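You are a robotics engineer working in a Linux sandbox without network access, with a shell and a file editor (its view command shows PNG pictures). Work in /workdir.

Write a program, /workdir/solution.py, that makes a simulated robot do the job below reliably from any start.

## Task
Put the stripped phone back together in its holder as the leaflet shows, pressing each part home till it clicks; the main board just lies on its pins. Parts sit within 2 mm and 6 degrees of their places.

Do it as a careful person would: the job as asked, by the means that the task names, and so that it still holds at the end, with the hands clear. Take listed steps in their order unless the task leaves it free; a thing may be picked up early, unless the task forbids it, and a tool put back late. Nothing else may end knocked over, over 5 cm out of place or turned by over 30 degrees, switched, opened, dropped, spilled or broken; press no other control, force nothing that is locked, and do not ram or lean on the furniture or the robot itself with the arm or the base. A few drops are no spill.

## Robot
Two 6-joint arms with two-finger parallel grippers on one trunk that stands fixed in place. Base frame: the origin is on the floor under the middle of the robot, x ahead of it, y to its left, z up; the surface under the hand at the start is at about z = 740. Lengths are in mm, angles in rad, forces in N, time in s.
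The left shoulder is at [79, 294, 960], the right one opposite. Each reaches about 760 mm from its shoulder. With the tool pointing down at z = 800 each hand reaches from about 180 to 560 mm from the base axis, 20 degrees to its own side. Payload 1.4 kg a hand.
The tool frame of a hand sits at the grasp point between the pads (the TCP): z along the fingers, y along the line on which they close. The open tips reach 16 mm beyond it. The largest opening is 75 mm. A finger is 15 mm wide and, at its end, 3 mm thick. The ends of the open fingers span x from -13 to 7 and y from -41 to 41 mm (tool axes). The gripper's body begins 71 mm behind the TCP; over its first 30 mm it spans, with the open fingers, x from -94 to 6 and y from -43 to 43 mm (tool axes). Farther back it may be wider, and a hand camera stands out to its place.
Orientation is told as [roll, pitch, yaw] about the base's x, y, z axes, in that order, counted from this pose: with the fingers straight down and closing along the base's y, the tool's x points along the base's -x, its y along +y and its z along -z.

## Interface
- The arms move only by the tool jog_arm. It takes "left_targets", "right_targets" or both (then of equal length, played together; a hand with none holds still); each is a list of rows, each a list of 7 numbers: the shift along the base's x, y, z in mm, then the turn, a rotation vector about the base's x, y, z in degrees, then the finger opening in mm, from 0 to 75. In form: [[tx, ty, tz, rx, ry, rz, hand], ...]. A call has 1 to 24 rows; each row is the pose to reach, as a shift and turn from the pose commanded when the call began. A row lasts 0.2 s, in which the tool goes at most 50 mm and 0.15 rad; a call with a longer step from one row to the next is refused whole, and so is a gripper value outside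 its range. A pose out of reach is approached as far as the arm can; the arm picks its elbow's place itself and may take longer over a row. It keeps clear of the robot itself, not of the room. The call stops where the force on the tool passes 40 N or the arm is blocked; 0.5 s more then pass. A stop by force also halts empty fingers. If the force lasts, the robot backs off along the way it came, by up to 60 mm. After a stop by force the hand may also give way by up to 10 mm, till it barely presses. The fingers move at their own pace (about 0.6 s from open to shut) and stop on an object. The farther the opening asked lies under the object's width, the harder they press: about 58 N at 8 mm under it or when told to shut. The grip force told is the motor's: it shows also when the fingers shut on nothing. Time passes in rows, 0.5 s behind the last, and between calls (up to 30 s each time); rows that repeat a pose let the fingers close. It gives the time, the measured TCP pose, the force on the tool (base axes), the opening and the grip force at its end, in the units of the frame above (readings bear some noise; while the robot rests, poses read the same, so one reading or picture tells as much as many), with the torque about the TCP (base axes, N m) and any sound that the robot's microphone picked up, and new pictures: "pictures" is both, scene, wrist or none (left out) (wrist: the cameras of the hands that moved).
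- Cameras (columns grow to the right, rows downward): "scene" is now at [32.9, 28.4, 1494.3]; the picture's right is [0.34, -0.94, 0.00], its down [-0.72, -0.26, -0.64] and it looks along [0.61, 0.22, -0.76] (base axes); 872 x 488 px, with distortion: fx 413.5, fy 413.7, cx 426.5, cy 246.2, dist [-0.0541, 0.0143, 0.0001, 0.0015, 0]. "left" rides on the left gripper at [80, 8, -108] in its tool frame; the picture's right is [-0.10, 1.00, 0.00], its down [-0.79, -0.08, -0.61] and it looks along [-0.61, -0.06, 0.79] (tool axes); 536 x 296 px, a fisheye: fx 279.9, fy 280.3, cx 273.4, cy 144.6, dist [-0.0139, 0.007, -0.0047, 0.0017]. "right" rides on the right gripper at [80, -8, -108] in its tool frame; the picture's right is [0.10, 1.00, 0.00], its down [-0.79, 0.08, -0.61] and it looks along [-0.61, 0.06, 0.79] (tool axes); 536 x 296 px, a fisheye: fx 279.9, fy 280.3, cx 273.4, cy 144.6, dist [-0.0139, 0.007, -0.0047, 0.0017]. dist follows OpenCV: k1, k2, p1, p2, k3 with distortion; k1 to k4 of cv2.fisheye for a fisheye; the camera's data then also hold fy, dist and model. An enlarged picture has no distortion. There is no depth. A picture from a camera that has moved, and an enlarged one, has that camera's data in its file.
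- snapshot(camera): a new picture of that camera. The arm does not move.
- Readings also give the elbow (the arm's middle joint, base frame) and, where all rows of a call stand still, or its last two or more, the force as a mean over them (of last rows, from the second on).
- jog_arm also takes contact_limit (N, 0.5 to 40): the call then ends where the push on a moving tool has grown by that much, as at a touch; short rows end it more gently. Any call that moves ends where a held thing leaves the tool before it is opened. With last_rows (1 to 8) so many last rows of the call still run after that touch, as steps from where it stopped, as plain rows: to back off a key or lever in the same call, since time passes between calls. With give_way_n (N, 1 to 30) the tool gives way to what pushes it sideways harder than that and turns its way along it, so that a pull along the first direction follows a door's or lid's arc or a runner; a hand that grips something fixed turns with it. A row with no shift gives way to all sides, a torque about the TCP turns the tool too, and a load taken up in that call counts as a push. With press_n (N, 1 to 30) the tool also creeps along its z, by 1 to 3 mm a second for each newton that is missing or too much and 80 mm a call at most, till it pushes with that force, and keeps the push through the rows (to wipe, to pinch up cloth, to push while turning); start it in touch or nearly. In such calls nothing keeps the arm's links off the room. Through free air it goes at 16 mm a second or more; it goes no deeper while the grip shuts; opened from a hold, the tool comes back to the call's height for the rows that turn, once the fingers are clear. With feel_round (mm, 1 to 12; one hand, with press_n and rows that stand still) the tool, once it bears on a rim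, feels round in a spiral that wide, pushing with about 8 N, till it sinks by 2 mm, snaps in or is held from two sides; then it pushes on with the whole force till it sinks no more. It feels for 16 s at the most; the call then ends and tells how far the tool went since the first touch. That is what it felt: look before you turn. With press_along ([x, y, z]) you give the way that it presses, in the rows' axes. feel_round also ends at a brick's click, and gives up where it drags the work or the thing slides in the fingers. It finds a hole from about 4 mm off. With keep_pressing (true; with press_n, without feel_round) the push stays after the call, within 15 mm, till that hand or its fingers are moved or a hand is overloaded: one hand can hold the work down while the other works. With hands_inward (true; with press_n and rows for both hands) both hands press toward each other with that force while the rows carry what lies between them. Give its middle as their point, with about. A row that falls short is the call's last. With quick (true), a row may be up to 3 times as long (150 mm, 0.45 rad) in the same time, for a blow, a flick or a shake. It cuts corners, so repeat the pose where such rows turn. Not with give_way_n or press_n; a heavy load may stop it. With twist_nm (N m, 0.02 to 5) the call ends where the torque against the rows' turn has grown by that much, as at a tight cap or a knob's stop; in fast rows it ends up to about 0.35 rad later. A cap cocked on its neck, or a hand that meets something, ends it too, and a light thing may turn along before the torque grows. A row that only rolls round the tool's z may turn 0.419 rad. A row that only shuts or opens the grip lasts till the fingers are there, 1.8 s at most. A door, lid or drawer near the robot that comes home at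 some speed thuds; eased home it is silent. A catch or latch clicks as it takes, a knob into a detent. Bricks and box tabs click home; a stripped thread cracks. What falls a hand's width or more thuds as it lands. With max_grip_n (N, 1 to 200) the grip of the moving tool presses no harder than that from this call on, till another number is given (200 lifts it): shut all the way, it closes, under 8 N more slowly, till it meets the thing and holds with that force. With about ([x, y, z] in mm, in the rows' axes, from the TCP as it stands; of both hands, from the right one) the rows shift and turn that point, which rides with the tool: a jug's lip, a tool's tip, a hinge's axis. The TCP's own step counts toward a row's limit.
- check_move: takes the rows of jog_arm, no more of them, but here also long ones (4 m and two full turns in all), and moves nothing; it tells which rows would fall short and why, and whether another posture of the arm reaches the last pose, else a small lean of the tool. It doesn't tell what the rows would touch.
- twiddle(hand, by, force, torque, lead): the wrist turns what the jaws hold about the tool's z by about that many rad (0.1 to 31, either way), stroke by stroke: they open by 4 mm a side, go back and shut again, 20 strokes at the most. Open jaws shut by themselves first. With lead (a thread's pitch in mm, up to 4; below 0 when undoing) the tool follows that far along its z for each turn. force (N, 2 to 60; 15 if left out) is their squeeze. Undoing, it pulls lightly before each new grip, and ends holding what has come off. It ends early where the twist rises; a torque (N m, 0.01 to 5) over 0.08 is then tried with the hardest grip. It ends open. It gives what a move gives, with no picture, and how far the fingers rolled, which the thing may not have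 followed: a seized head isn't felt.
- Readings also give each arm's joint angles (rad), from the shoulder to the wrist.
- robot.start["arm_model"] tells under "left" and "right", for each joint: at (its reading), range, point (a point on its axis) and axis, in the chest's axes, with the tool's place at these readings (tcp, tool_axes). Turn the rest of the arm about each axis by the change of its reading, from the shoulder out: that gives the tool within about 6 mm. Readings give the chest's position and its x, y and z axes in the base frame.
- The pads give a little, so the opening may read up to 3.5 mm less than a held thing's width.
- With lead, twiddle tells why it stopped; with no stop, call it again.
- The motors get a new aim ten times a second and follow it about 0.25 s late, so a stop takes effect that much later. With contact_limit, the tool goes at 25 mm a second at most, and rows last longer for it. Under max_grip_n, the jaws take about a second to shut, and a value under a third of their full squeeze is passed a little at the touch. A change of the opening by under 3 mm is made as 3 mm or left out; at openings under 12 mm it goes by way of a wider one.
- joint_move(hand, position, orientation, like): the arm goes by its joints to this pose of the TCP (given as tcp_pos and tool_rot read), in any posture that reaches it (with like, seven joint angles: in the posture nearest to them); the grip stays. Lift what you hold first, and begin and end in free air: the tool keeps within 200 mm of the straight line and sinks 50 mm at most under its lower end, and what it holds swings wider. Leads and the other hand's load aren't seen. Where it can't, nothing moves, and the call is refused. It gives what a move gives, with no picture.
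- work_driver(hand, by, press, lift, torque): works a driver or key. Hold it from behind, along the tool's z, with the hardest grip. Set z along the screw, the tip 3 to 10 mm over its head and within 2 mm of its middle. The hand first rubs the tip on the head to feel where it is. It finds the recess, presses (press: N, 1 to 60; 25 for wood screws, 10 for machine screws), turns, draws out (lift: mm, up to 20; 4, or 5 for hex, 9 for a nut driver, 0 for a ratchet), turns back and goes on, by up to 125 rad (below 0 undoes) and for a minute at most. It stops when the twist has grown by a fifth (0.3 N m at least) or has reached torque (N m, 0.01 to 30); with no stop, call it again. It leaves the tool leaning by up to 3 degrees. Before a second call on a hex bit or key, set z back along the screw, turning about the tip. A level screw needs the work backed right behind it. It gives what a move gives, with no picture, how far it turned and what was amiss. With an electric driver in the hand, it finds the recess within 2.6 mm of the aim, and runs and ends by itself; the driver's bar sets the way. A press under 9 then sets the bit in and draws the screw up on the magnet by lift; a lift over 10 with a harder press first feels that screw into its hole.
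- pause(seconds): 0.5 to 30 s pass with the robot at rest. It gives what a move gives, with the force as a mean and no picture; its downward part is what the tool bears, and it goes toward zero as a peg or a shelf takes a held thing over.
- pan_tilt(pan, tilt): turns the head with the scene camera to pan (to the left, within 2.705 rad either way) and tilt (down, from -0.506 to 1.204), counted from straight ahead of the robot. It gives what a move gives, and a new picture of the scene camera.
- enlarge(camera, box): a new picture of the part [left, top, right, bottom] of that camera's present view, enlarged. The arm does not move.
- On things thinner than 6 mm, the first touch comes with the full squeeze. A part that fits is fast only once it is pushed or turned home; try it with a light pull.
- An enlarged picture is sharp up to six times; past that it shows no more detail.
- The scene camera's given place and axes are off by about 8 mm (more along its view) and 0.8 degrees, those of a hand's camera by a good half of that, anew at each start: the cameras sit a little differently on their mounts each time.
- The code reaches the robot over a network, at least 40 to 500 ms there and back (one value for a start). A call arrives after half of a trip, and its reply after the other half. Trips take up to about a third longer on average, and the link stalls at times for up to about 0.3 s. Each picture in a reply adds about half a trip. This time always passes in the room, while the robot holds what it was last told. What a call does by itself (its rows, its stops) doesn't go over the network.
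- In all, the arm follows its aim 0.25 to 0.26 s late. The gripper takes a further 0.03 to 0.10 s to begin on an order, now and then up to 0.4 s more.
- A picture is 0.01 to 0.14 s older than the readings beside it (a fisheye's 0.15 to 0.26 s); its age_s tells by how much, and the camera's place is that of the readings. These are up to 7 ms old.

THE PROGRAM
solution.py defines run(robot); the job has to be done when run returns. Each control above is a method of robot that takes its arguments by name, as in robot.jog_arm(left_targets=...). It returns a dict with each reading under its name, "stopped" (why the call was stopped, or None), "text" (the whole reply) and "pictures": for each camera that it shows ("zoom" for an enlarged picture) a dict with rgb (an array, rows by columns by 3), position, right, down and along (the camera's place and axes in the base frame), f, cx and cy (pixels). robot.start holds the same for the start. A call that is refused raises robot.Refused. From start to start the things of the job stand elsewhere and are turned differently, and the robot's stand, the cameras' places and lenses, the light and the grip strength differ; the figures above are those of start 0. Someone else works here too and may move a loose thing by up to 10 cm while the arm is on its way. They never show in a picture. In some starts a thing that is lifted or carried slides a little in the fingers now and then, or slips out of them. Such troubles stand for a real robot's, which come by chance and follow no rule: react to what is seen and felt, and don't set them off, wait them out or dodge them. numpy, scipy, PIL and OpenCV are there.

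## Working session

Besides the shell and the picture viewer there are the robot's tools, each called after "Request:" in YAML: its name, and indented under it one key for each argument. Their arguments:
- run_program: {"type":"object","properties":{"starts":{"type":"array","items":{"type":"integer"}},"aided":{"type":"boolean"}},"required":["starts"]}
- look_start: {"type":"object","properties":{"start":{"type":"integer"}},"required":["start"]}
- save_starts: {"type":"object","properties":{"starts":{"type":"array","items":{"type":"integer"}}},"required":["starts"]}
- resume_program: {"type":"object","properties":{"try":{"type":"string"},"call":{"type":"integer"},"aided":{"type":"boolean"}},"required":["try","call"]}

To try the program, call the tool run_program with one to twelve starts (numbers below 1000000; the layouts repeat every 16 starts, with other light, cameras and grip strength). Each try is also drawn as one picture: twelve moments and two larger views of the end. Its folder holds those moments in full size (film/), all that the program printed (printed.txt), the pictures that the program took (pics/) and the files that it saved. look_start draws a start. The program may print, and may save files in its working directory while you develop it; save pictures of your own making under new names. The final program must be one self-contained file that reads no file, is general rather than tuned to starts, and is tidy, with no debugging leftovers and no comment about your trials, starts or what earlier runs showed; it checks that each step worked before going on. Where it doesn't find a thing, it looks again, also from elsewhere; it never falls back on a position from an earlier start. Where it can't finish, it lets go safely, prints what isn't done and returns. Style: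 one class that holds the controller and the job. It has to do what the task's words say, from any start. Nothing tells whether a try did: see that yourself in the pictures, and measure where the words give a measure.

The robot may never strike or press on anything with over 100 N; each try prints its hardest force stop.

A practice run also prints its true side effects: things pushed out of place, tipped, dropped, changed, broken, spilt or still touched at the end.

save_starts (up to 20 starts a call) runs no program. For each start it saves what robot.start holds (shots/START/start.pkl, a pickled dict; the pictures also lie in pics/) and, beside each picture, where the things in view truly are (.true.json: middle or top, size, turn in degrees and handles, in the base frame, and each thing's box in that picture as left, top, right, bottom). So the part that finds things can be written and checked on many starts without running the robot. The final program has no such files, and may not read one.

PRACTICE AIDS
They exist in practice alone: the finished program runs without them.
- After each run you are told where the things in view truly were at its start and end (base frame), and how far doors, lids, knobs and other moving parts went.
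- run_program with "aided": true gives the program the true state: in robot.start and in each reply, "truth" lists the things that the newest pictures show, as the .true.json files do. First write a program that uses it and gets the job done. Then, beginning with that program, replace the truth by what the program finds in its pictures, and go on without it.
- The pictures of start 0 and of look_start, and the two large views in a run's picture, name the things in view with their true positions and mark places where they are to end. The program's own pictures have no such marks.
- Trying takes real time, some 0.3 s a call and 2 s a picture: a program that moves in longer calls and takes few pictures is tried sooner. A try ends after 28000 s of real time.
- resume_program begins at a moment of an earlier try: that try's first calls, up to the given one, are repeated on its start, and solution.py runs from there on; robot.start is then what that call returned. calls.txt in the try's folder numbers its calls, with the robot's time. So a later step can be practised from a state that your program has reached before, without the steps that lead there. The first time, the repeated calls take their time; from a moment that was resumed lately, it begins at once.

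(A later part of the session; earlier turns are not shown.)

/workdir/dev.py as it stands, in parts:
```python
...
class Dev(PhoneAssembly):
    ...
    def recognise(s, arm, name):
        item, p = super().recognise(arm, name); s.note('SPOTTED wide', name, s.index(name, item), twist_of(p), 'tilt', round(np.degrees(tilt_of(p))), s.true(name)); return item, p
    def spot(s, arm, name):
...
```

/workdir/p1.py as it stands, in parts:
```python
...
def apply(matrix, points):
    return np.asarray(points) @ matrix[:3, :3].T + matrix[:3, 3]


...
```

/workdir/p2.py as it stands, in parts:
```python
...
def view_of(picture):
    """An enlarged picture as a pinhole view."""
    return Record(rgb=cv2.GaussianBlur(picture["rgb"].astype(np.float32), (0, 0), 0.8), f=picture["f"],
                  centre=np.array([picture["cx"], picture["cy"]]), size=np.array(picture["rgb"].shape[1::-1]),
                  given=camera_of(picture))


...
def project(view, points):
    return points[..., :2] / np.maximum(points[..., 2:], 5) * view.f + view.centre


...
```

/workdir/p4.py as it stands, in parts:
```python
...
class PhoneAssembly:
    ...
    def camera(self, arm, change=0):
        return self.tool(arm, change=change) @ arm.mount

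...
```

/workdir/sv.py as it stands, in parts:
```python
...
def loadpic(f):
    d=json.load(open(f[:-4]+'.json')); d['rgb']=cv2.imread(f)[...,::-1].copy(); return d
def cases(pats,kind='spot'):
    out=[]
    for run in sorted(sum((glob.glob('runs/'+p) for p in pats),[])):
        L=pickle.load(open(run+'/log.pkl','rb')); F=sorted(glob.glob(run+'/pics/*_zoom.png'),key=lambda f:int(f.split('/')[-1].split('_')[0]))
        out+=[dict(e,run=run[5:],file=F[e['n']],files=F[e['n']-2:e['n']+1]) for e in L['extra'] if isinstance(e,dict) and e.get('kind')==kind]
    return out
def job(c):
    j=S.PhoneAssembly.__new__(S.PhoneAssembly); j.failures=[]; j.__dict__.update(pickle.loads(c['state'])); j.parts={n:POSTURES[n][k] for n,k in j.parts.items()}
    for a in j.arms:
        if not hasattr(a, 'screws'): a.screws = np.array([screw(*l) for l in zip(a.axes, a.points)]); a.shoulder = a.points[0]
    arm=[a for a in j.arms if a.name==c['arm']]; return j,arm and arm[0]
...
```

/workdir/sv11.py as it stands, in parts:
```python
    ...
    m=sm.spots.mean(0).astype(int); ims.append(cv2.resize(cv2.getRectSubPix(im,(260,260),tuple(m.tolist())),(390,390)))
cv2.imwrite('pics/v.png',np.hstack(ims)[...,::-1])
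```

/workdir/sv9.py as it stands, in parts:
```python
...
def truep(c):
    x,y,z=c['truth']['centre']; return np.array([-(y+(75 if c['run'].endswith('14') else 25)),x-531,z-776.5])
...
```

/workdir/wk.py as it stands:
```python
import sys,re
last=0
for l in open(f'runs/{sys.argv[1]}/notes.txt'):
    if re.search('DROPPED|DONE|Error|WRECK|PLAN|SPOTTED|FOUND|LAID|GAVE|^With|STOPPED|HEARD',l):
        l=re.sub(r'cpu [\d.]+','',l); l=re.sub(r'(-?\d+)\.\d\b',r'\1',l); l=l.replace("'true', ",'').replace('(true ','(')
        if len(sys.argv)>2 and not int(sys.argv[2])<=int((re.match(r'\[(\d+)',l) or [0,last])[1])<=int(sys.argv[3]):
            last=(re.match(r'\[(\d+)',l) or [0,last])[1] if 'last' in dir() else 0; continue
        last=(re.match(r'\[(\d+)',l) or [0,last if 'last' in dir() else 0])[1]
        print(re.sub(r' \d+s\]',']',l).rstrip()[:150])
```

Request:
run_program:
  starts: [0,3,4,6,8,10,11,13,15,16,17,20]
  aided: true

```text
start 0: the program ran to its end; ended at 1205 s after 682 calls; force stops 0; side effects: none; picture: runs/044_start0/film.png
truly, at the start (base frame, mm): main board middle [464.0, 155.0, 756.0], turned -80.0 degrees; processor shield middle [535.0, 80.0, 756.0], turned -58.0 degrees; camera unit middle [595.0, 80.0, 758.0], turned -108.0 degrees; earpiece unit middle [600.0, -130.0, 757.0], turned -78.0 degrees; charging port unit middle [540.0, -133.0, 757.0], turned -160.0 degrees; loudspeaker unit middle [480.0, -130.0, 757.0], turned -65.0 degrees; vibration motor middle [475.0, 80.0, 757.0], turned -90.0 degrees; slim battery middle [560.0, -210.0, 757.0], turned -106.0 degrees; back cover middle [578.0, 165.0, 751.0], turned -90.0 degrees; clamped phone frame middle [530.0, -25.0, 765.0], turned -90.0 degrees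; beige job board middle [530.0, -25.0, 748.0], turned -90.0 degrees
truly, at the end (base frame, mm): main board middle [559.0, -25.0, 781.0], turned -90.0 degrees; processor shield middle [559.0, -25.0, 783.0], turned 90.0 degrees; camera unit middle [582.0, -9.0, 781.0], turned -90.0 degrees; earpiece unit middle [584.0, -37.0, 780.0], turned -90.0 degrees; charging port unit middle [479.0, -25.0, 780.0], turned -91.0 degrees; loudspeaker unit middle [480.0, -42.0, 780.0], turned -90.0 degrees; vibration motor middle [479.0, -7.0, 780.0], turned -85.0 degrees; slim battery middle [518.0, -25.0, 781.0], turned -90.0 degrees; back cover middle [531.0, -25.0, 782.0], turned -90.0 degrees
[682 1205s] DONE 9
calls 682 zooms 110 sim 1204.9 real 1974 cpu 240

start 3: the program ran to its end; ended at 1273 s after 564 calls; force stops 0; side effects: none; picture: runs/044_start3/film.png
truly, at the start (base frame, mm): main board middle [464.0, 155.0, 756.0], turned -80.0 degrees; processor shield middle [535.0, 80.0, 756.0], turned -58.0 degrees; camera unit middle [595.0, 80.0, 758.0], turned -108.0 degrees; earpiece unit middle [600.0, -130.0, 757.0], turned -78.0 degrees; charging port unit middle [540.0, -133.0, 757.0], turned -160.0 degrees; loudspeaker unit middle [480.0, -130.0, 757.0], turned -65.0 degrees; vibration motor middle [475.0, 80.0, 757.0], turned -90.0 degrees; slim battery middle [560.0, -210.0, 757.0], turned -106.0 degrees; back cover middle [578.0, 165.0, 751.0], turned -90.0 degrees; clamped phone frame middle [530.0, -25.0, 765.0], turned -90.0 degrees; beige job board middle [530.0, -25.0, 748.0], turned -90.0 degrees
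truly, at the end (base frame, mm): main board middle [558.0, -25.0, 781.0], turned -91.0 degrees; processor shield middle [541.0, -32.0, 781.0], turned -91.0 degrees; camera unit middle [581.0, -10.0, 781.0], turned -90.0 degrees; earpiece unit middle [584.0, -38.0, 780.0], turned -89.0 degrees; charging port unit middle [478.0, -25.0, 780.0], turned -89.0 degrees; loudspeaker unit middle [479.0, -42.0, 780.0], turned -90.0 degrees; vibration motor middle [478.0, -8.0, 780.0], turned -91.0 degrees; slim battery middle [560.0, -210.0, 757.0], turned -106.0 degrees; back cover middle [578.0, 165.0, 751.0], turned -90.0 degrees
[564 1270s] DONE 6
calls 564 zooms 125 sim 1270.4 real 2633 cpu 525

start 4: the program ran to its end; ended at 1114 s after 657 calls; force stops 0; side effects: none; picture: runs/044_start4/film.png
truly, at the start (base frame, mm): main board middle [464.0, 155.0, 756.0], turned -80.0 degrees; processor shield middle [535.0, 80.0, 756.0], turned -58.0 degrees; camera unit middle [595.0, 80.0, 758.0], turned -108.0 degrees; earpiece unit middle [600.0, -130.0, 757.0], turned -78.0 degrees; charging port unit middle [540.0, -133.0, 757.0], turned -160.0 degrees; loudspeaker unit middle [480.0, -130.0, 757.0], turned -65.0 degrees; vibration motor middle [475.0, 80.0, 757.0], turned -90.0 degrees; slim battery middle [560.0, -210.0, 757.0], turned -106.0 degrees; back cover middle [578.0, 165.0, 751.0], turned -90.0 degrees; clamped phone frame middle [530.0, -25.0, 765.0], turned -90.0 degrees; beige job board middle [530.0, -25.0, 748.0], turned -90.0 degrees
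truly, at the end (base frame, mm): main board middle [559.0, -26.0, 781.0], turned -90.0 degrees; processor shield middle [559.0, -26.0, 783.0], turned 90.0 degrees; camera unit middle [582.0, -10.0, 781.0], turned -90.0 degrees; earpiece unit middle [584.0, -38.0, 780.0], turned -90.0 degrees; charging port unit middle [479.0, -25.0, 780.0], turned -90.0 degrees; loudspeaker unit middle [480.0, -43.0, 780.0], turned -90.0 degrees; vibration motor middle [479.0, -8.0, 780.0], turned -91.0 degrees; slim battery middle [518.0, -25.0, 781.0], turned -90.0 degrees; back cover middle [531.0, -25.0, 782.0], turned -90.0 degrees
[657 1114s] DONE 9
calls 657 zooms 90 sim 1113.7 real 1613 cpu 137

start 6: the program ran to its end; ended at 1327 s after 541 calls; force stops 0; side effects: none; picture: runs/044_start6/film.png
truly, at the start (base frame, mm): main board middle [464.0, 155.0, 756.0], turned -80.0 degrees; processor shield middle [535.0, 80.0, 756.0], turned -58.0 degrees; camera unit middle [595.0, 80.0, 758.0], turned -108.0 degrees; earpiece unit middle [600.0, -130.0, 757.0], turned -78.0 degrees; charging port unit middle [540.0, -133.0, 757.0], turned -160.0 degrees; loudspeaker unit middle [480.0, -130.0, 757.0], turned -65.0 degrees; vibration motor middle [475.0, 80.0, 757.0], turned -90.0 degrees; slim battery middle [560.0, -210.0, 757.0], turned -106.0 degrees; back cover middle [578.0, 165.0, 751.0], turned -90.0 degrees; clamped phone frame middle [530.0, -25.0, 765.0], turned -90.0 degrees; beige job board middle [530.0, -25.0, 748.0], turned -90.0 degrees
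truly, at the end (base frame, mm): main board middle [558.0, -25.0, 781.0], turned -90.0 degrees; processor shield middle [582.0, -18.0, 785.0], turned -97.0 degrees; camera unit middle [581.0, -10.0, 781.0], turned -90.0 degrees; earpiece unit middle [584.0, -38.0, 780.0], turned -90.0 degrees; charging port unit middle [478.0, -25.0, 780.0], turned -90.0 degrees; loudspeaker unit middle [479.0, -42.0, 780.0], turned -91.0 degrees; vibration motor middle [478.0, -8.0, 780.0], turned -89.0 degrees; slim battery middle [560.0, -210.0, 757.0], turned -106.0 degrees; back cover middle [579.0, 166.0, 751.0], turned -90.0 degrees
[541 1324s] DONE 6
calls 541 zooms 114 sim 1323.9 real 2600 cpu 528

start 8: the program ran to its end; ended at 1245 s after 691 calls; force stops 0; side effects: none; picture: runs/044_start8/film.png
truly, at the start (base frame, mm): main board middle [464.0, 155.0, 756.0], turned -80.0 degrees; processor shield middle [535.0, 80.0, 756.0], turned -58.0 degrees; camera unit middle [595.0, 80.0, 758.0], turned -108.0 degrees; earpiece unit middle [600.0, -130.0, 757.0], turned -78.0 degrees; charging port unit middle [540.0, -133.0, 757.0], turned -160.0 degrees; loudspeaker unit middle [480.0, -130.0, 757.0], turned -65.0 degrees; vibration motor middle [475.0, 80.0, 757.0], turned -90.0 degrees; slim battery middle [560.0, -210.0, 757.0], turned -106.0 degrees; back cover middle [566.0, 185.0, 751.0], turned 12.0 degrees; clamped phone frame middle [530.0, -25.0, 765.0], turned -90.0 degrees; beige job board middle [530.0, -25.0, 748.0], turned -90.0 degrees
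truly, at the end (base frame, mm): main board middle [559.0, -25.0, 781.0], turned -90.0 degrees; earpiece unit middle [584.0, -38.0, 780.0], turned -90.0 degrees; charging port unit middle [479.0, -25.0, 780.0], turned -90.0 degrees; loudspeaker unit middle [480.0, -42.0, 780.0], turned -91.0 degrees; vibration motor middle [479.0, -7.0, 780.0], turned -91.0 degrees; slim battery middle [518.0, -25.0, 781.0], turned -90.0 degrees; back cover middle [531.0, -25.0, 782.0], turned -90.0 degrees
[691 1245s] DONE 9
calls 691 zooms 102 sim 1245.1 real 1929 cpu 196

start 10: the program ran to its end; ended at 1250 s after 519 calls; force stops 0; side effects: none; picture: runs/044_start10/film.png
truly, at the start (base frame, mm): main board middle [464.0, 155.0, 756.0], turned -80.0 degrees; processor shield middle [535.0, 80.0, 756.0], turned -58.0 degrees; camera unit middle [595.0, 80.0, 758.0], turned -108.0 degrees; earpiece unit middle [600.0, -130.0, 757.0], turned -78.0 degrees; charging port unit middle [540.0, -133.0, 757.0], turned -160.0 degrees; loudspeaker unit middle [480.0, -130.0, 757.0], turned -65.0 degrees; vibration motor middle [475.0, 80.0, 757.0], turned -90.0 degrees; slim battery middle [560.0, -210.0, 757.0], turned -106.0 degrees; back cover middle [583.0, 187.0, 751.0], turned -56.0 degrees; clamped phone frame middle [530.0, -25.0, 765.0], turned -90.0 degrees; beige job board middle [530.0, -25.0, 748.0], turned -90.0 degrees
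truly, at the end (base frame, mm): main board middle [558.0, -25.0, 781.0], turned -90.0 degrees; processor shield middle [541.0, 97.0, 753.0], turned -3.0 degrees; camera unit middle [581.0, -10.0, 781.0], turned -90.0 degrees; earpiece unit middle [584.0, -38.0, 780.0], turned -90.0 degrees; charging port unit middle [478.0, -25.0, 780.0], turned -89.0 degrees; loudspeaker unit middle [479.0, -42.0, 780.0], turned -90.0 degrees; vibration motor middle [478.0, -8.0, 780.0], turned -85.0 degrees; slim battery middle [560.0, -210.0, 757.0], turned -106.0 degrees; back cover middle [583.0, 187.0, 751.0], turned -56.0 degrees
[519 1250s] DONE 6
calls 519 zooms 115 sim 1249.7 real 2546 cpu 524

start 11: the program ran to its end; ended at 849 s after 559 calls; force stops 0; side effects: none; picture: runs/044_start11/film.png
truly, at the start (base frame, mm): main board middle [464.0, 155.0, 756.0], turned -80.0 degrees; processor shield middle [535.0, 80.0, 756.0], turned -58.0 degrees; camera unit middle [595.0, 80.0, 758.0], turned -108.0 degrees; earpiece unit middle [600.0, -130.0, 757.0], turned -78.0 degrees; charging port unit middle [540.0, -133.0, 757.0], turned -160.0 degrees; loudspeaker unit middle [480.0, -130.0, 757.0], turned -65.0 degrees; vibration motor middle [475.0, 80.0, 757.0], turned -90.0 degrees; slim battery middle [560.0, -210.0, 757.0], turned -106.0 degrees; back cover middle [578.0, 165.0, 751.0], turned -90.0 degrees; clamped phone frame middle [530.0, -25.0, 765.0], turned -90.0 degrees; beige job board middle [530.0, -25.0, 748.0], turned -90.0 degrees
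truly, at the end (base frame, mm): main board middle [558.0, -25.0, 781.0], turned -90.0 degrees; processor shield middle [558.0, -25.0, 783.0], turned -90.0 degrees; camera unit middle [581.0, -10.0, 781.0], turned -90.0 degrees; earpiece unit middle [584.0, -38.0, 780.0], turned -90.0 degrees; charging port unit middle [478.0, -25.0, 780.0], turned -89.0 degrees; loudspeaker unit middle [479.0, -42.0, 780.0], turned -90.0 degrees; slim battery middle [517.0, -25.0, 781.0], turned -90.0 degrees; back cover middle [530.0, -25.0, 782.0], turned -90.0 degrees
[559 849s] DONE 9
calls 559 zooms 83 sim 849.4 real 1321 cpu 119

start 13: the program ran to its end; ended at 1404 s after 845 calls; force stops 0; side effects: none; picture: runs/044_start13/film.png
truly, at the start (base frame, mm): main board middle [464.0, 155.0, 756.0], turned -80.0 degrees; processor shield middle [535.0, 80.0, 756.0], turned -58.0 degrees; camera unit middle [595.0, 80.0, 758.0], turned -108.0 degrees; earpiece unit middle [600.0, -130.0, 757.0], turned -78.0 degrees; charging port unit middle [540.0, -133.0, 757.0], turned -160.0 degrees; loudspeaker unit middle [480.0, -130.0, 757.0], turned -65.0 degrees; vibration motor middle [475.0, 80.0, 757.0], turned -90.0 degrees; slim battery middle [560.0, -210.0, 757.0], turned -106.0 degrees; back cover middle [572.0, 181.0, 751.0], turned 83.0 degrees; clamped phone frame middle [530.0, -25.0, 765.0], turned -90.0 degrees; beige job board middle [530.0, -25.0, 748.0], turned -90.0 degrees
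truly, at the end (base frame, mm): main board middle [559.0, -24.0, 781.0], turned -90.0 degrees; camera unit middle [582.0, -9.0, 781.0], turned -90.0 degrees; earpiece unit middle [585.0, -37.0, 780.0], turned -89.0 degrees; charging port unit middle [479.0, -24.0, 780.0], turned -91.0 degrees; loudspeaker unit middle [480.0, -42.0, 780.0], turned -89.0 degrees; slim battery middle [518.0, -24.0, 781.0], turned -90.0 degrees; back cover middle [531.0, -24.0, 782.0], turned -90.0 degrees
[845 1404s] DONE 9
calls 845 zooms 110 sim 1403.6 real 2381 cpu 299

start 15: the program ran to its end; ended at 2251 s after 1280 calls; force stops 0; side effects: none; picture: runs/044_start15/film.png
truly, at the start (base frame, mm): main board middle [464.0, 155.0, 756.0], turned -80.0 degrees; processor shield middle [535.0, 80.0, 756.0], turned -58.0 degrees; camera unit middle [595.0, 80.0, 758.0], turned -108.0 degrees; earpiece unit middle [600.0, -130.0, 757.0], turned -78.0 degrees; charging port unit middle [540.0, -133.0, 757.0], turned -160.0 degrees; loudspeaker unit middle [480.0, -130.0, 757.0], turned -65.0 degrees; vibration motor middle [475.0, 80.0, 757.0], turned -90.0 degrees; slim battery middle [560.0, -210.0, 757.0], turned -106.0 degrees; back cover middle [560.0, 176.0, 751.0], turned -90.0 degrees; clamped phone frame middle [530.0, -25.0, 765.0], turned -90.0 degrees; beige job board middle [530.0, -25.0, 748.0], turned -90.0 degrees
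truly, at the end (base frame, mm): main board middle [560.0, -26.0, 781.0], turned -90.0 degrees; processor shield middle [560.0, -26.0, 783.0], turned 90.0 degrees; camera unit middle [583.0, -12.0, 781.0], turned -90.0 degrees; earpiece unit middle [585.0, -40.0, 780.0], turned -90.0 degrees; charging port unit middle [480.0, -26.0, 780.0], turned -89.0 degrees; loudspeaker unit middle [480.0, -44.0, 780.0], turned -90.0 degrees; slim battery middle [519.0, -26.0, 781.0], turned -91.0 degrees; back cover middle [532.0, -27.0, 782.0], turned -91.0 degrees
[1280 2251s] DONE 9
calls 1280 zooms 192 sim 2251.1 real 3389 cpu 499

start 16: the program ran to its end; ended at 1466 s after 558 calls; force stops 1, the hardest at 40 N; side effects: none; picture: runs/044_start16/film.png
truly, at the start (base frame, mm): main board middle [464.0, 155.0, 756.0], turned -80.0 degrees; processor shield middle [535.0, 80.0, 756.0], turned -58.0 degrees; camera unit middle [595.0, 80.0, 758.0], turned -108.0 degrees; earpiece unit middle [600.0, -130.0, 757.0], turned -78.0 degrees; charging port unit middle [540.0, -133.0, 757.0], turned -160.0 degrees; loudspeaker unit middle [480.0, -130.0, 757.0], turned -65.0 degrees; vibration motor middle [475.0, 80.0, 757.0], turned -90.0 degrees; slim battery middle [560.0, -210.0, 757.0], turned -106.0 degrees; back cover middle [578.0, 165.0, 751.0], turned -90.0 degrees; clamped phone frame middle [530.0, -25.0, 765.0], turned -90.0 degrees; beige job board middle [530.0, -25.0, 748.0], turned -90.0 degrees
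truly, at the end (base frame, mm): main board middle [559.0, -25.0, 781.0], turned -89.0 degrees; processor shield middle [491.0, 93.0, 748.0], turned -30.0 degrees; camera unit middle [581.0, -10.0, 781.0], turned -90.0 degrees; earpiece unit middle [584.0, -38.0, 780.0], turned -89.0 degrees; charging port unit middle [478.0, -25.0, 780.0], turned -89.0 degrees; loudspeaker unit middle [479.0, -42.0, 780.0], turned -90.0 degrees; vibration motor middle [478.0, -8.0, 780.0], turned -90.0 degrees; slim battery middle [560.0, -210.0, 757.0], turned -106.0 degrees; back cover middle [578.0, 165.0, 751.0], turned -90.0 degrees
[558 1466s] DONE 6
calls 558 zooms 116 sim 1466.3 real 2725 cpu 524

start 17: the program ran to its end; ended at 1257 s after 478 calls; force stops 0; side effects: none; picture: runs/044_start17/film.png
truly, at the start (base frame, mm): main board middle [464.0, 155.0, 756.0], turned -80.0 degrees; processor shield middle [535.0, 80.0, 756.0], turned -58.0 degrees; camera unit middle [595.0, 80.0, 758.0], turned -108.0 degrees; earpiece unit middle [600.0, -130.0, 757.0], turned -78.0 degrees; charging port unit middle [540.0, -133.0, 757.0], turned -160.0 degrees; loudspeaker unit middle [480.0, -130.0, 757.0], turned -65.0 degrees; vibration motor middle [475.0, 80.0, 757.0], turned -90.0 degrees; slim battery middle [560.0, -210.0, 757.0], turned -106.0 degrees; back cover middle [578.0, 165.0, 751.0], turned -90.0 degrees; clamped phone frame middle [530.0, -25.0, 765.0], turned -90.0 degrees; beige job board middle [530.0, -25.0, 748.0], turned -90.0 degrees
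truly, at the end (base frame, mm): main board middle [559.0, -25.0, 781.0], turned -90.0 degrees; processor shield middle [548.0, 76.0, 754.0], turned -69.0 degrees; camera unit middle [581.0, -10.0, 781.0], turned -90.0 degrees; earpiece unit middle [584.0, -38.0, 780.0], turned -89.0 degrees; charging port unit middle [478.0, -25.0, 780.0], turned -90.0 degrees; loudspeaker unit middle [479.0, -42.0, 780.0], turned -89.0 degrees; vibration motor middle [478.0, -7.0, 780.0], turned -89.0 degrees; slim battery middle [560.0, -210.0, 757.0], turned -106.0 degrees; back cover middle [577.0, 136.0, 751.0], turned -91.0 degrees
[478 1254s] DONE 6
calls 478 zooms 116 sim 1254.1 real 2572 cpu 530

start 20: the program ran to its end; ended at 897 s after 551 calls; force stops 0; side effects: none; picture: runs/044_start20/film.png
truly, at the start (base frame, mm): main board middle [464.0, 155.0, 756.0], turned -80.0 degrees; processor shield middle [535.0, 80.0, 756.0], turned -58.0 degrees; camera unit middle [595.0, 80.0, 758.0], turned -108.0 degrees; earpiece unit middle [600.0, -130.0, 757.0], turned -78.0 degrees; charging port unit middle [540.0, -133.0, 757.0], turned -160.0 degrees; loudspeaker unit middle [480.0, -130.0, 757.0], turned -65.0 degrees; vibration motor middle [475.0, 80.0, 757.0], turned -90.0 degrees; slim battery middle [560.0, -210.0, 757.0], turned -106.0 degrees; back cover middle [578.0, 165.0, 751.0], turned -90.0 degrees; clamped phone frame middle [530.0, -25.0, 765.0], turned -90.0 degrees; beige job board middle [530.0, -25.0, 748.0], turned -90.0 degrees
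truly, at the end (base frame, mm): main board middle [559.0, -26.0, 781.0], turned -90.0 degrees; processor shield middle [559.0, -26.0, 783.0], turned -90.0 degrees; camera unit middle [582.0, -10.0, 781.0], turned -90.0 degrees; charging port unit middle [479.0, -25.0, 780.0], turned -91.0 degrees; loudspeaker unit middle [480.0, -43.0, 780.0], turned -90.0 degrees; vibration motor middle [479.0, -8.0, 780.0], turned -87.0 degrees; slim battery middle [518.0, -25.0, 781.0], turned -90.0 degrees; back cover middle [531.0, -25.0, 782.0], turned -90.0 degrees
[551 897s] DONE 9
calls 551 zooms 79 sim 896.6 real 1272 cpu 101
```

```bash
cd /workdir; for s in 3 6 10 16 17; do echo == $s; python3 wk.py 044_start$s | grep -v "^With.*dropped\|HEARD" | sed -n '/DROPPED/,$p' | awk '/shield/{f=1} f' | sed 's/from .* to /to /; s/SPOTTED wide/SEEN/; s/posture/p/; s/With the shield: //; s/shield //' | grep -v "it is not where it was thought" | cut -c1-105 | head -26; done
```

```text
== 3
[400] PLAN left 0 34 0.80 p 0  to [0 28 4 0 0 0]
it does not lie as was thought.
[412] FOUND 0  [-39 -67 -17 0 0 -90] ([541, -32, 781] -91.00 165 [777, 786])
[420] FOUND 0  [-104 6 -22 0 0 30] ([541, -32, 781] -91.00 165 [777, 786])
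[428] FOUND 0  [-110 -25 -30 0 0 0] ([541, -32, 781] -91.00 165 [777, 786])
[436] FOUND 0  [-55 30 -17 0 0 0] ([541, -32, 781] -91.00 165 [777, 786])
[446] FOUND 0  [-55 -25 -17 0 0 0] ([541, -32, 781] -91.00 165 [777, 786])
[454] FOUND 0  [-39 4 -17 0 0 -90] ([541, -32, 781] -91.00 165 [777, 786])
[464] FOUND 0  [-165 30 -20 0 0 0] ([541, -32, 781] -91.00 165 [777, 786])
[472] FOUND 0  [-165 -25 -30 0 0 0] ([541, -32, 781] -91.00 165 [777, 786])
[480] FOUND 0  [-110 85 -30 0 0 0] ([541, -32, 781] -91.00 165 [777, 786])
[490] FOUND 0  [-195 -100 -30 0 0 0] ([541, -32, 781] -91.00 165 [777, 786])
[498] FOUND 0  [-110 -80 -30 0 0 0] ([541, -32, 781] -91.00 165 [777, 786])
[506] FOUND 0  [-55 85 -17 0 0 0] ([541, -32, 781] -91.00 165 [777, 786])
[516] FOUND 0  [-165 85 -20 0 0 0] ([541, -32, 781] -91.00 165 [777, 786])
[519] SEEN 2 [-160 50 -19 4 -4 -90] tilt 5 ([541, -32, 781] -91.00 165 [777, 786])
[519] PLAN left 90 18 0.65 p 2 LANDS 0 to [-131 -55 -24 55 -32 -54]
[522] SPOTTED 2 [-160 48 -20 7 -2 -89] tilt 7 ([541, -32, 781] -91.00 165 [777, 786])
the fingers did not take it squarely.
[543] FOUND 0  [-165 85 -20 0 0 0] ([541, -32, 781] -91.00 165 [777, 786])
[546] SEEN 2 [-160 51 -20 3 -3 -90] tilt 4 ([541, -32, 781] -91.00 165 [777, 786])
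[546] PLAN left 90 18 1.15 p 2 LANDS 0 to [-131 -55 -24 55 -32 -54]
[549] SPOTTED 2 [-160 50 -21 6 -3 -89] tilt 7 ([541, -32, 781] -91.00 165 [777, 786])
the fingers did not take it squarely.
[564] FOUND 0  [-165 85 -20 0 0 0] ([541, -32, 781] -91.00 165 [777, 786])
[564] DONE 6
== 6
[370] PLAN left 0 34 0.80 p 0  to [0 28 4 0 0 0]
it does not lie as was thought.
[378] SEEN 0 [-106 5 -22 0 0 32] tilt 0 ([535, 80, 756] -58.00 0 [754, 758])
[378] PLAN left 270 42 0.99 p 0  to [0 28 4 0 0 0]
[382] SPOTTED 0 [-107 6 -22 0 -0 32] tilt 0 ([535, 80, 756] -58.00 0 [754, 758])
[392] DROPPED row 10 11 [-0 37 26 2 -0 1]
[398] FOUND 0  [-7 55 7 0 0 0] ([582, -18, 785] -97.00 0 [783, 787])
[401] SEEN 0 [-5 55 7 0 0 -7] tilt 0 ([582, -18, 785] -97.00 0 [783, 787])
[401] PLAN left 0 34 0.80 p 0  to [0 28 4 0 0 0]
[406] SPOTTED 0 [-5 55 7 0 -0 -6] tilt 0 ([582, -18, 785] -97.00 0 [783, 787])
the fingers did not take it squarely.
[425] FOUND 0  [-48 36 -17 0 0 -0] ([582, -18, 785] -97.00 0 [783, 787])
[433] FOUND 2  [-155 -3 -20 0 0 90] ([582, -18, 785] -97.00 0 [783, 787])
[441] FOUND 0  [170 10 -15 0 0 -15] ([582, -18, 785] -97.00 0 [783, 787])
[444] SEEN 1 [192 14 -15 0 0 164] tilt 0 ([582, -18, 785] -97.00 0 [783, 787])
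[444] PLAN right 180 6 0.85 p 1  to [164 -75 -30 0 0 -60]
it does not lie as was thought.
[455] FOUND 0  [6 91 -30 0 0 -0] ([582, -18, 785] -97.00 0 [783, 787])
[465] FOUND 0  [5 -18 0 0 0 -0] ([582, -18, 785] -97.00 0 [783, 787])
[473] FOUND 0  [61 35 -17 0 0 -0] ([582, -18, 785] -97.00 0 [783, 787])
[481] FOUND 0  [-48 91 -30 0 0 -0] ([582, -18, 785] -97.00 0 [783, 787])
[491] FOUND 2  [-155 59 -20 0 0 90] ([582, -18, 785] -97.00 0 [783, 787])
[499] FOUND 0  [-49 -18 -17 0 0 -0] ([582, -18, 785] -97.00 0 [783, 787])
[507] FOUND 2  [-154 26 -22 0 0 90] ([582, -18, 785] -97.00 0 [783, 787])
[515] FOUND 0  [-39 -69 -17 0 0 -90] ([582, -18, 785] -97.00 0 [783, 787])
[523] FOUND 0  [61 90 -30 0 0 -0] ([582, -18, 785] -97.00 0 [783, 787])
== 10
[381] PLAN right 0 30 0.71 p 0  to [0 28 4 0 0 0]
it does not lie as was thought.
[394] FOUND 0  [-104 6 -22 0 0 30] ([541, 97, 753] -3.00 41 [746, 761])
[402] FOUND 0  [-40 -67 -17 0 0 -90] ([541, 97, 753] -3.00 41 [746, 761])
[410] FOUND 0  [-110 -25 -30 0 0 0] ([541, 97, 753] -3.00 41 [746, 761])
[418] FOUND 0  [-55 30 -17 0 0 0] ([541, 97, 753] -3.00 41 [746, 761])
[428] FOUND 0  [-40 8 -17 0 0 -90] ([541, 97, 753] -3.00 41 [746, 761])
[438] FOUND 0  [-55 -25 -17 0 0 0] ([541, 97, 753] -3.00 41 [746, 761])
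[446] FOUND 0  [-165 30 -20 0 0 0] ([541, 97, 753] -3.00 41 [746, 761])
[454] FOUND 0  [-165 -25 -30 0 0 0] ([541, 97, 753] -3.00 41 [746, 761])
[462] FOUND 0  [-110 85 -30 0 0 0] ([541, 97, 753] -3.00 41 [746, 761])
[472] FOUND 0  [-196 -100 -30 0 0 0] ([541, 97, 753] -3.00 41 [746, 761])
[480] FOUND 0  [-110 -80 -30 0 0 0] ([541, 97, 753] -3.00 41 [746, 761])
[488] FOUND 0  [-55 85 -17 0 0 0] ([541, 97, 753] -3.00 41 [746, 761])
[498] FOUND 0  [-165 85 -30 0 0 0] ([541, 97, 753] -3.00 41 [746, 761])
[506] FOUND 0  [-165 -80 -22 0 0 0] ([541, 97, 753] -3.00 41 [746, 761])
[514] FOUND 0  [0 30 6 0 0 0] ([541, 97, 753] -3.00 41 [746, 761])
[519] DONE 6
== 16
[369] PLAN right 0 34 0.80 p 0  to [0 28 4 0 0 0]
it does not lie as was thought.
[382] FOUND 0  [-100 -4 -22 0 0 30] ([530, 76, 755] -58.00 60 [746, 764])
[385] SEEN 4 [-100 -3 -32 -28 -8 30] tilt 29 ([530, 76, 755] -58.00 60 [746, 764])
[385] PLAN left 270 42 6.62 p 4 LANDS 0 to [-130 -58 -17 -44 -52 89]
[389] SPOTTED 4 [-100 -4 -32 -29 -7 31] tilt 30 ([530, 76, 755] -58.00 60 [746, 764])
the fingers did not take it squarely.
[411] FOUND 0  [-39 -67 -17 0 0 -90] ([529, 74, 754] -58.00 43 [746, 761])
[419] FOUND 0  [-98 -3 -22 0 0 30] ([529, 74, 754] -58.00 43 [746, 761])
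[422] SEEN 0 [-98 1 -25 28 7 30] tilt 29 ([529, 74, 754] -58.00 43 [746, 761])
[422] PLAN left 0 -14 -0.29 p 0  to [-117 -36 -30 0 0 60]
[425] SPOTTED 0 [-99 1 -25 34 9 30] tilt 35 ([529, 74, 754] -58.00 43 [746, 761])
[456] FOUND 0  [-118 -38 -30 0 0 60] ([491, 93, 748] -30.00 0 [746, 750])
[459] SEEN 0 [-120 -40 -30 0 0 59] tilt 0 ([491, 93, 748] -30.00 0 [746, 750])
[459] PLAN right 0 30 0.71 p 0  to [0 28 4 0 0 0]
[464] SPOTTED 0 [-120 -40 -30 0 0 59] tilt 0 ([491, 93, 748] -30.00 0 [746, 750])
the fingers did not take it squarely.
[482] FOUND 0  [-39 -67 -17 0 0 -90] ([491, 93, 748] -30.00 0 [746, 750])
[490] FOUND 0  [-118 -38 -30 0 0 60] ([491, 93, 748] -30.00 0 [746, 750])
[498] FOUND 0  [-108 -76 -30 0 0 -0] ([491, 93, 748] -30.00 0 [746, 750])
[506] FOUND 0  [-163 -21 -30 0 0 -0] ([491, 93, 748] -30.00 0 [746, 750])
[514] FOUND 0  [-163 -76 -22 0 0 -0] ([491, 93, 748] -30.00 0 [746, 750])
[522] FOUND 0  [-53 -21 -17 0 0 -0] ([491, 93, 748] -30.00 0 [746, 750])
[530] FOUND 0  [-195 -100 -30 0 0 0] ([491, 93, 748] -30.00 0 [746, 750])
[538] FOUND 0  [-108 33 -30 0 0 -0] ([491, 93, 748] -30.00 0 [746, 750])
[546] FOUND 0  [-163 33 -20 0 0 -0] ([491, 93, 748] -30.00 0 [746, 750])
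== 17
[303] PLAN left 0 34 0.80 p 0  to [0 28 4 0 0 0]
[306] SPOTTED 0 [-105 5 -22 0 0 32] tilt 0 ([535, 80, 756] -58.00 0 [754, 758])
[318] DROPPED row 2 8 [-80 27 35 5 -5 26]
[323] FOUND 0  [-38 62 -17 0 0 -90] ([548, 76, 754] -69.00 49 [746, 762])
[333] FOUND 0  [-39 -67 -17 0 0 -90] ([548, 76, 754] -69.00 49 [746, 762])
[341] FOUND 0  [-80 27 -30 0 0 26] ([548, 76, 754] -69.00 49 [746, 762])
[351] FOUND 0  [-55 30 -17 0 0 0] ([548, 76, 754] -69.00 49 [746, 762])
[361] FOUND 0  [-110 30 -30 0 0 0] ([548, 76, 754] -69.00 49 [746, 762])
[369] FOUND 0  [-55 -25 -17 0 0 0] ([548, 76, 754] -69.00 49 [746, 762])
[377] FOUND 0  [-110 -25 -30 0 0 0] ([548, 76, 754] -69.00 49 [746, 762])
[385] FOUND 0  [-55 85 -17 0 0 0] ([548, 76, 754] -69.00 49 [746, 762])
[395] FOUND 0  [-39 7 -17 0 0 -90] ([548, 76, 754] -69.00 49 [746, 762])
[403] FOUND 0  [-110 85 -30 0 0 0] ([548, 76, 754] -69.00 49 [746, 762])
[413] FOUND 0  [0 30 6 0 0 0] ([548, 76, 754] -69.00 49 [746, 762])
[417] SEEN 1 [-2 23 4 7 3 4] tilt 8 ([548, 76, 754] -69.00 49 [746, 762])
[417] PLAN left 90 42 2.80 p 1 LANDS 0 to [-130 -70 21 121 -44 88]
[420] SPOTTED 1 [-2 23 4 -6 10 -175] tilt 8 ([548, 76, 754] -69.00 49 [746, 762])
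the fingers did not take it squarely.
[434] FOUND 0  [-165 30 -20 0 0 0] ([548, 76, 754] -69.00 49 [746, 762])
[442] FOUND 0  [0 -25 0 0 0 0] ([548, 76, 754] -69.00 49 [746, 762])
[452] FOUND 0  [0 85 -17 0 0 0] ([548, 76, 754] -69.00 49 [746, 762])
[462] FOUND 0  [-165 -25 -30 0 0 0] ([548, 76, 754] -69.00 49 [746, 762])
[470] FOUND 0  [-194 -100 -30 0 0 0] ([548, 76, 754] -69.00 49 [746, 762])
[478] FOUND 0  [-165 85 -20 0 0 0] ([548, 76, 754] -69.00 49 [746, 762])
[478] DONE 6
```

```bash
cd /workdir && sed -n '/^\[464 /,/^\[498 /p' runs/044_start16/notes.txt | cut -c1-150 | awk '!/posture ([2-9]|1[0-9])/' | head -24; echo; sed -n '/^\[406 /,/^\[425 /p' runs/044_start6/notes.txt | cut -c1-150 | head -9
cat > sv12.py <<'E'
from sv9 import *
ims=[]
for run,calls in (('044_start16',(374,395)),('044_start16',(489,497)),('044_start10',(385,400)),('044_start10',(411,416)),('044_start17',(342,350)),('044_start17',(362,368)),('044_start16',(412,424))):
    for c in cases([run]):
        if calls[0]<=c['call']<=calls[1]:
            j,arm=job(c); pic=loadpic(c['file']); view=view_of(pic); im=pic['rgb'].copy(); cam=inv(j.camera(arm))
            for p,col in ((truep(c),(0,255,0)),(j.places[c['name']][:3,3],(255,0,0))): cv2.circle(im,tuple(project(view,apply(cam,p)).astype(int).tolist()),4,col,-1)
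            im=cv2.resize(im,(380,380),interpolation=cv2.INTER_AREA); cv2.putText(im,f"{run[9:]}:{c['call']} T{c['truth']['tilt']} {truep(c).round()}",(2,14),0,.5,(255,255,0),1); ims.append(im)
ims+=[ims[0]*0]*(-len(ims)%5)
cv2.imwrite('pics/v.png',np.vstack([np.hstack(ims[i:i+5]) for i in range(0,len(ims),5)])[...,::-1])
E
python3 sv12.py
```

```text
[464 992s]     fit#77 shield 0.99 134 [1.5 -0.3 0.4 0.5 0.4 0.4] sd [0.06 0.6  0.4 ]
[464 992s] SPOTTED shield 0 [-120.5 -40.2 -30.5 0.1 0.3 59.8] tilt 0 (true [491.0, 93.0, 748.0] -30.00 0 [746.0, 750.0])
[464 992s]   lined 0 [2.3 4.1 15.5 0.6 -1.3 -0.3]
[468 997s]   lined 4 [2.3 2.3 6.6 0.0 -1.3 -0.4]
[469 1000s]   down [2.9 1.5 4.5 -0.2 -1.2 -0.4] [-4.6, -3.5, 8.1]
[476 1013s]   gripped [(0.0, 37.2), (35.9, 0.0), (35.9, 0.0), (35.9, 0.0)]
With the shield: the fingers did not take it squarely.
[476 1013s] -- step shield
[480 1022s]     fit#78 H 0.85 517 [0.9 -19.9 23.5 0.7 0.4 0.1] sd [0.03 0.84 1.17]
[482 1022s] FOUND shield 0 cpu 15.65 [-39.3 -67.9 -17.4 0.0 0.0 -90.0] (true [491.0, 93.0, 748.0] -30.00 0 [746.0, 750.0])
[482 1022s] -- step shield
[485 1045s]     posture 0  worth 0.20 share 0.40 [-38.3 -74.2 -16.2 -1.1 0.4 178.0] cpu 1.14
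[485 1045s]     posture 1  worth 0.07 share 0.31 [-43.0 -75.6 -17.2 -0.1 -0.2 0.3] cpu 1.20
[485 1045s]     posture 0 aslant worth 0.07 share 0.45 [-48.7 -68.4 -16.5 -1.0 -10.1 -92.6] cpu 1.02
[485 1045s]     posture 1 aslant worth -0.18 share 0.30 [-44.6 -39.5 -9.7 -23.2 0.3 178.5] cpu 1.00
With the shield: it is not where it was thought to be.
[485 1045s] -- step shield
[488 1067s]     fit#79 H 0.84 522 [-0.6 -17.7 22.7 0.6 0.5 0.1] sd [0.04 0.84 1.18]
[490 1067s] FOUND shield 0 cpu 15.90 [-118.7 -38.1 -30.5 0.0 0.0 60.0] (true [491.0, 93.0, 748.0] -30.00 0 [746.0, 750.0])
[490 1067s] -- step shield
[493 1091s]     posture 0  worth 1.05 share 0.73 [-119.6 -37.5 -29.8 0.3 0.3 59.7] cpu 1.14
[493 1091s]     posture 1  worth 0.68 share 0.44 [-119.6 -37.5 -30.1 -0.2 0.2 -120.4] cpu 1.24
[493 1091s]     posture 0 aslant worth 0.93 share 0.76 [-119.9 -37.4 -29.1 -2.5 1.9 -120.4] cpu 0.75
[493 1091s]     posture 1 aslant worth 0.76 share 0.69 [-119.2 -36.9 -23.5 -12.6 -6.9 59.7] cpu 1.00

[406 685s]     fit#68 shield 0.92 133 [-0.5 0.2 -0.9 0.5 -0.0 0.7] sd [0.04 0.57 0.38]
[406 685s] SPOTTED shield 0 [-5.2 55.7 7.4 0.2 -0.0 -6.7] tilt 0 (true [582.0, -18.0, 785.0] -97.00 0 [783.0, 787.0])
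[409 688s]   lined 3 [0.6 1.2 12.9 0.3 -0.8 0.3]
[414 693s]   lined 5 [0.0 0.5 0.1 0.6 -0.6 -0.1]
[419 702s]   gripped [(30.8, 0.0), (0.0, 38.3), (36.0, 0.0), (36.0, 0.1)]
With the shield: the fingers did not take it squarely.
[419 702s] -- step shield
[423 710s]     fit#69 H 0.77 518 [0.3 -23.6 29.7 0.1 0.7 -0.1] sd [0.06 0.82 1.15]
[425 710s] FOUND shield 0 cpu 15.09 [-48.9 36.8 -17.4 0.0 0.0 -0.6] (true [582.0, -18.0, 785.0] -97.00 0 [783.0, 787.0])
```

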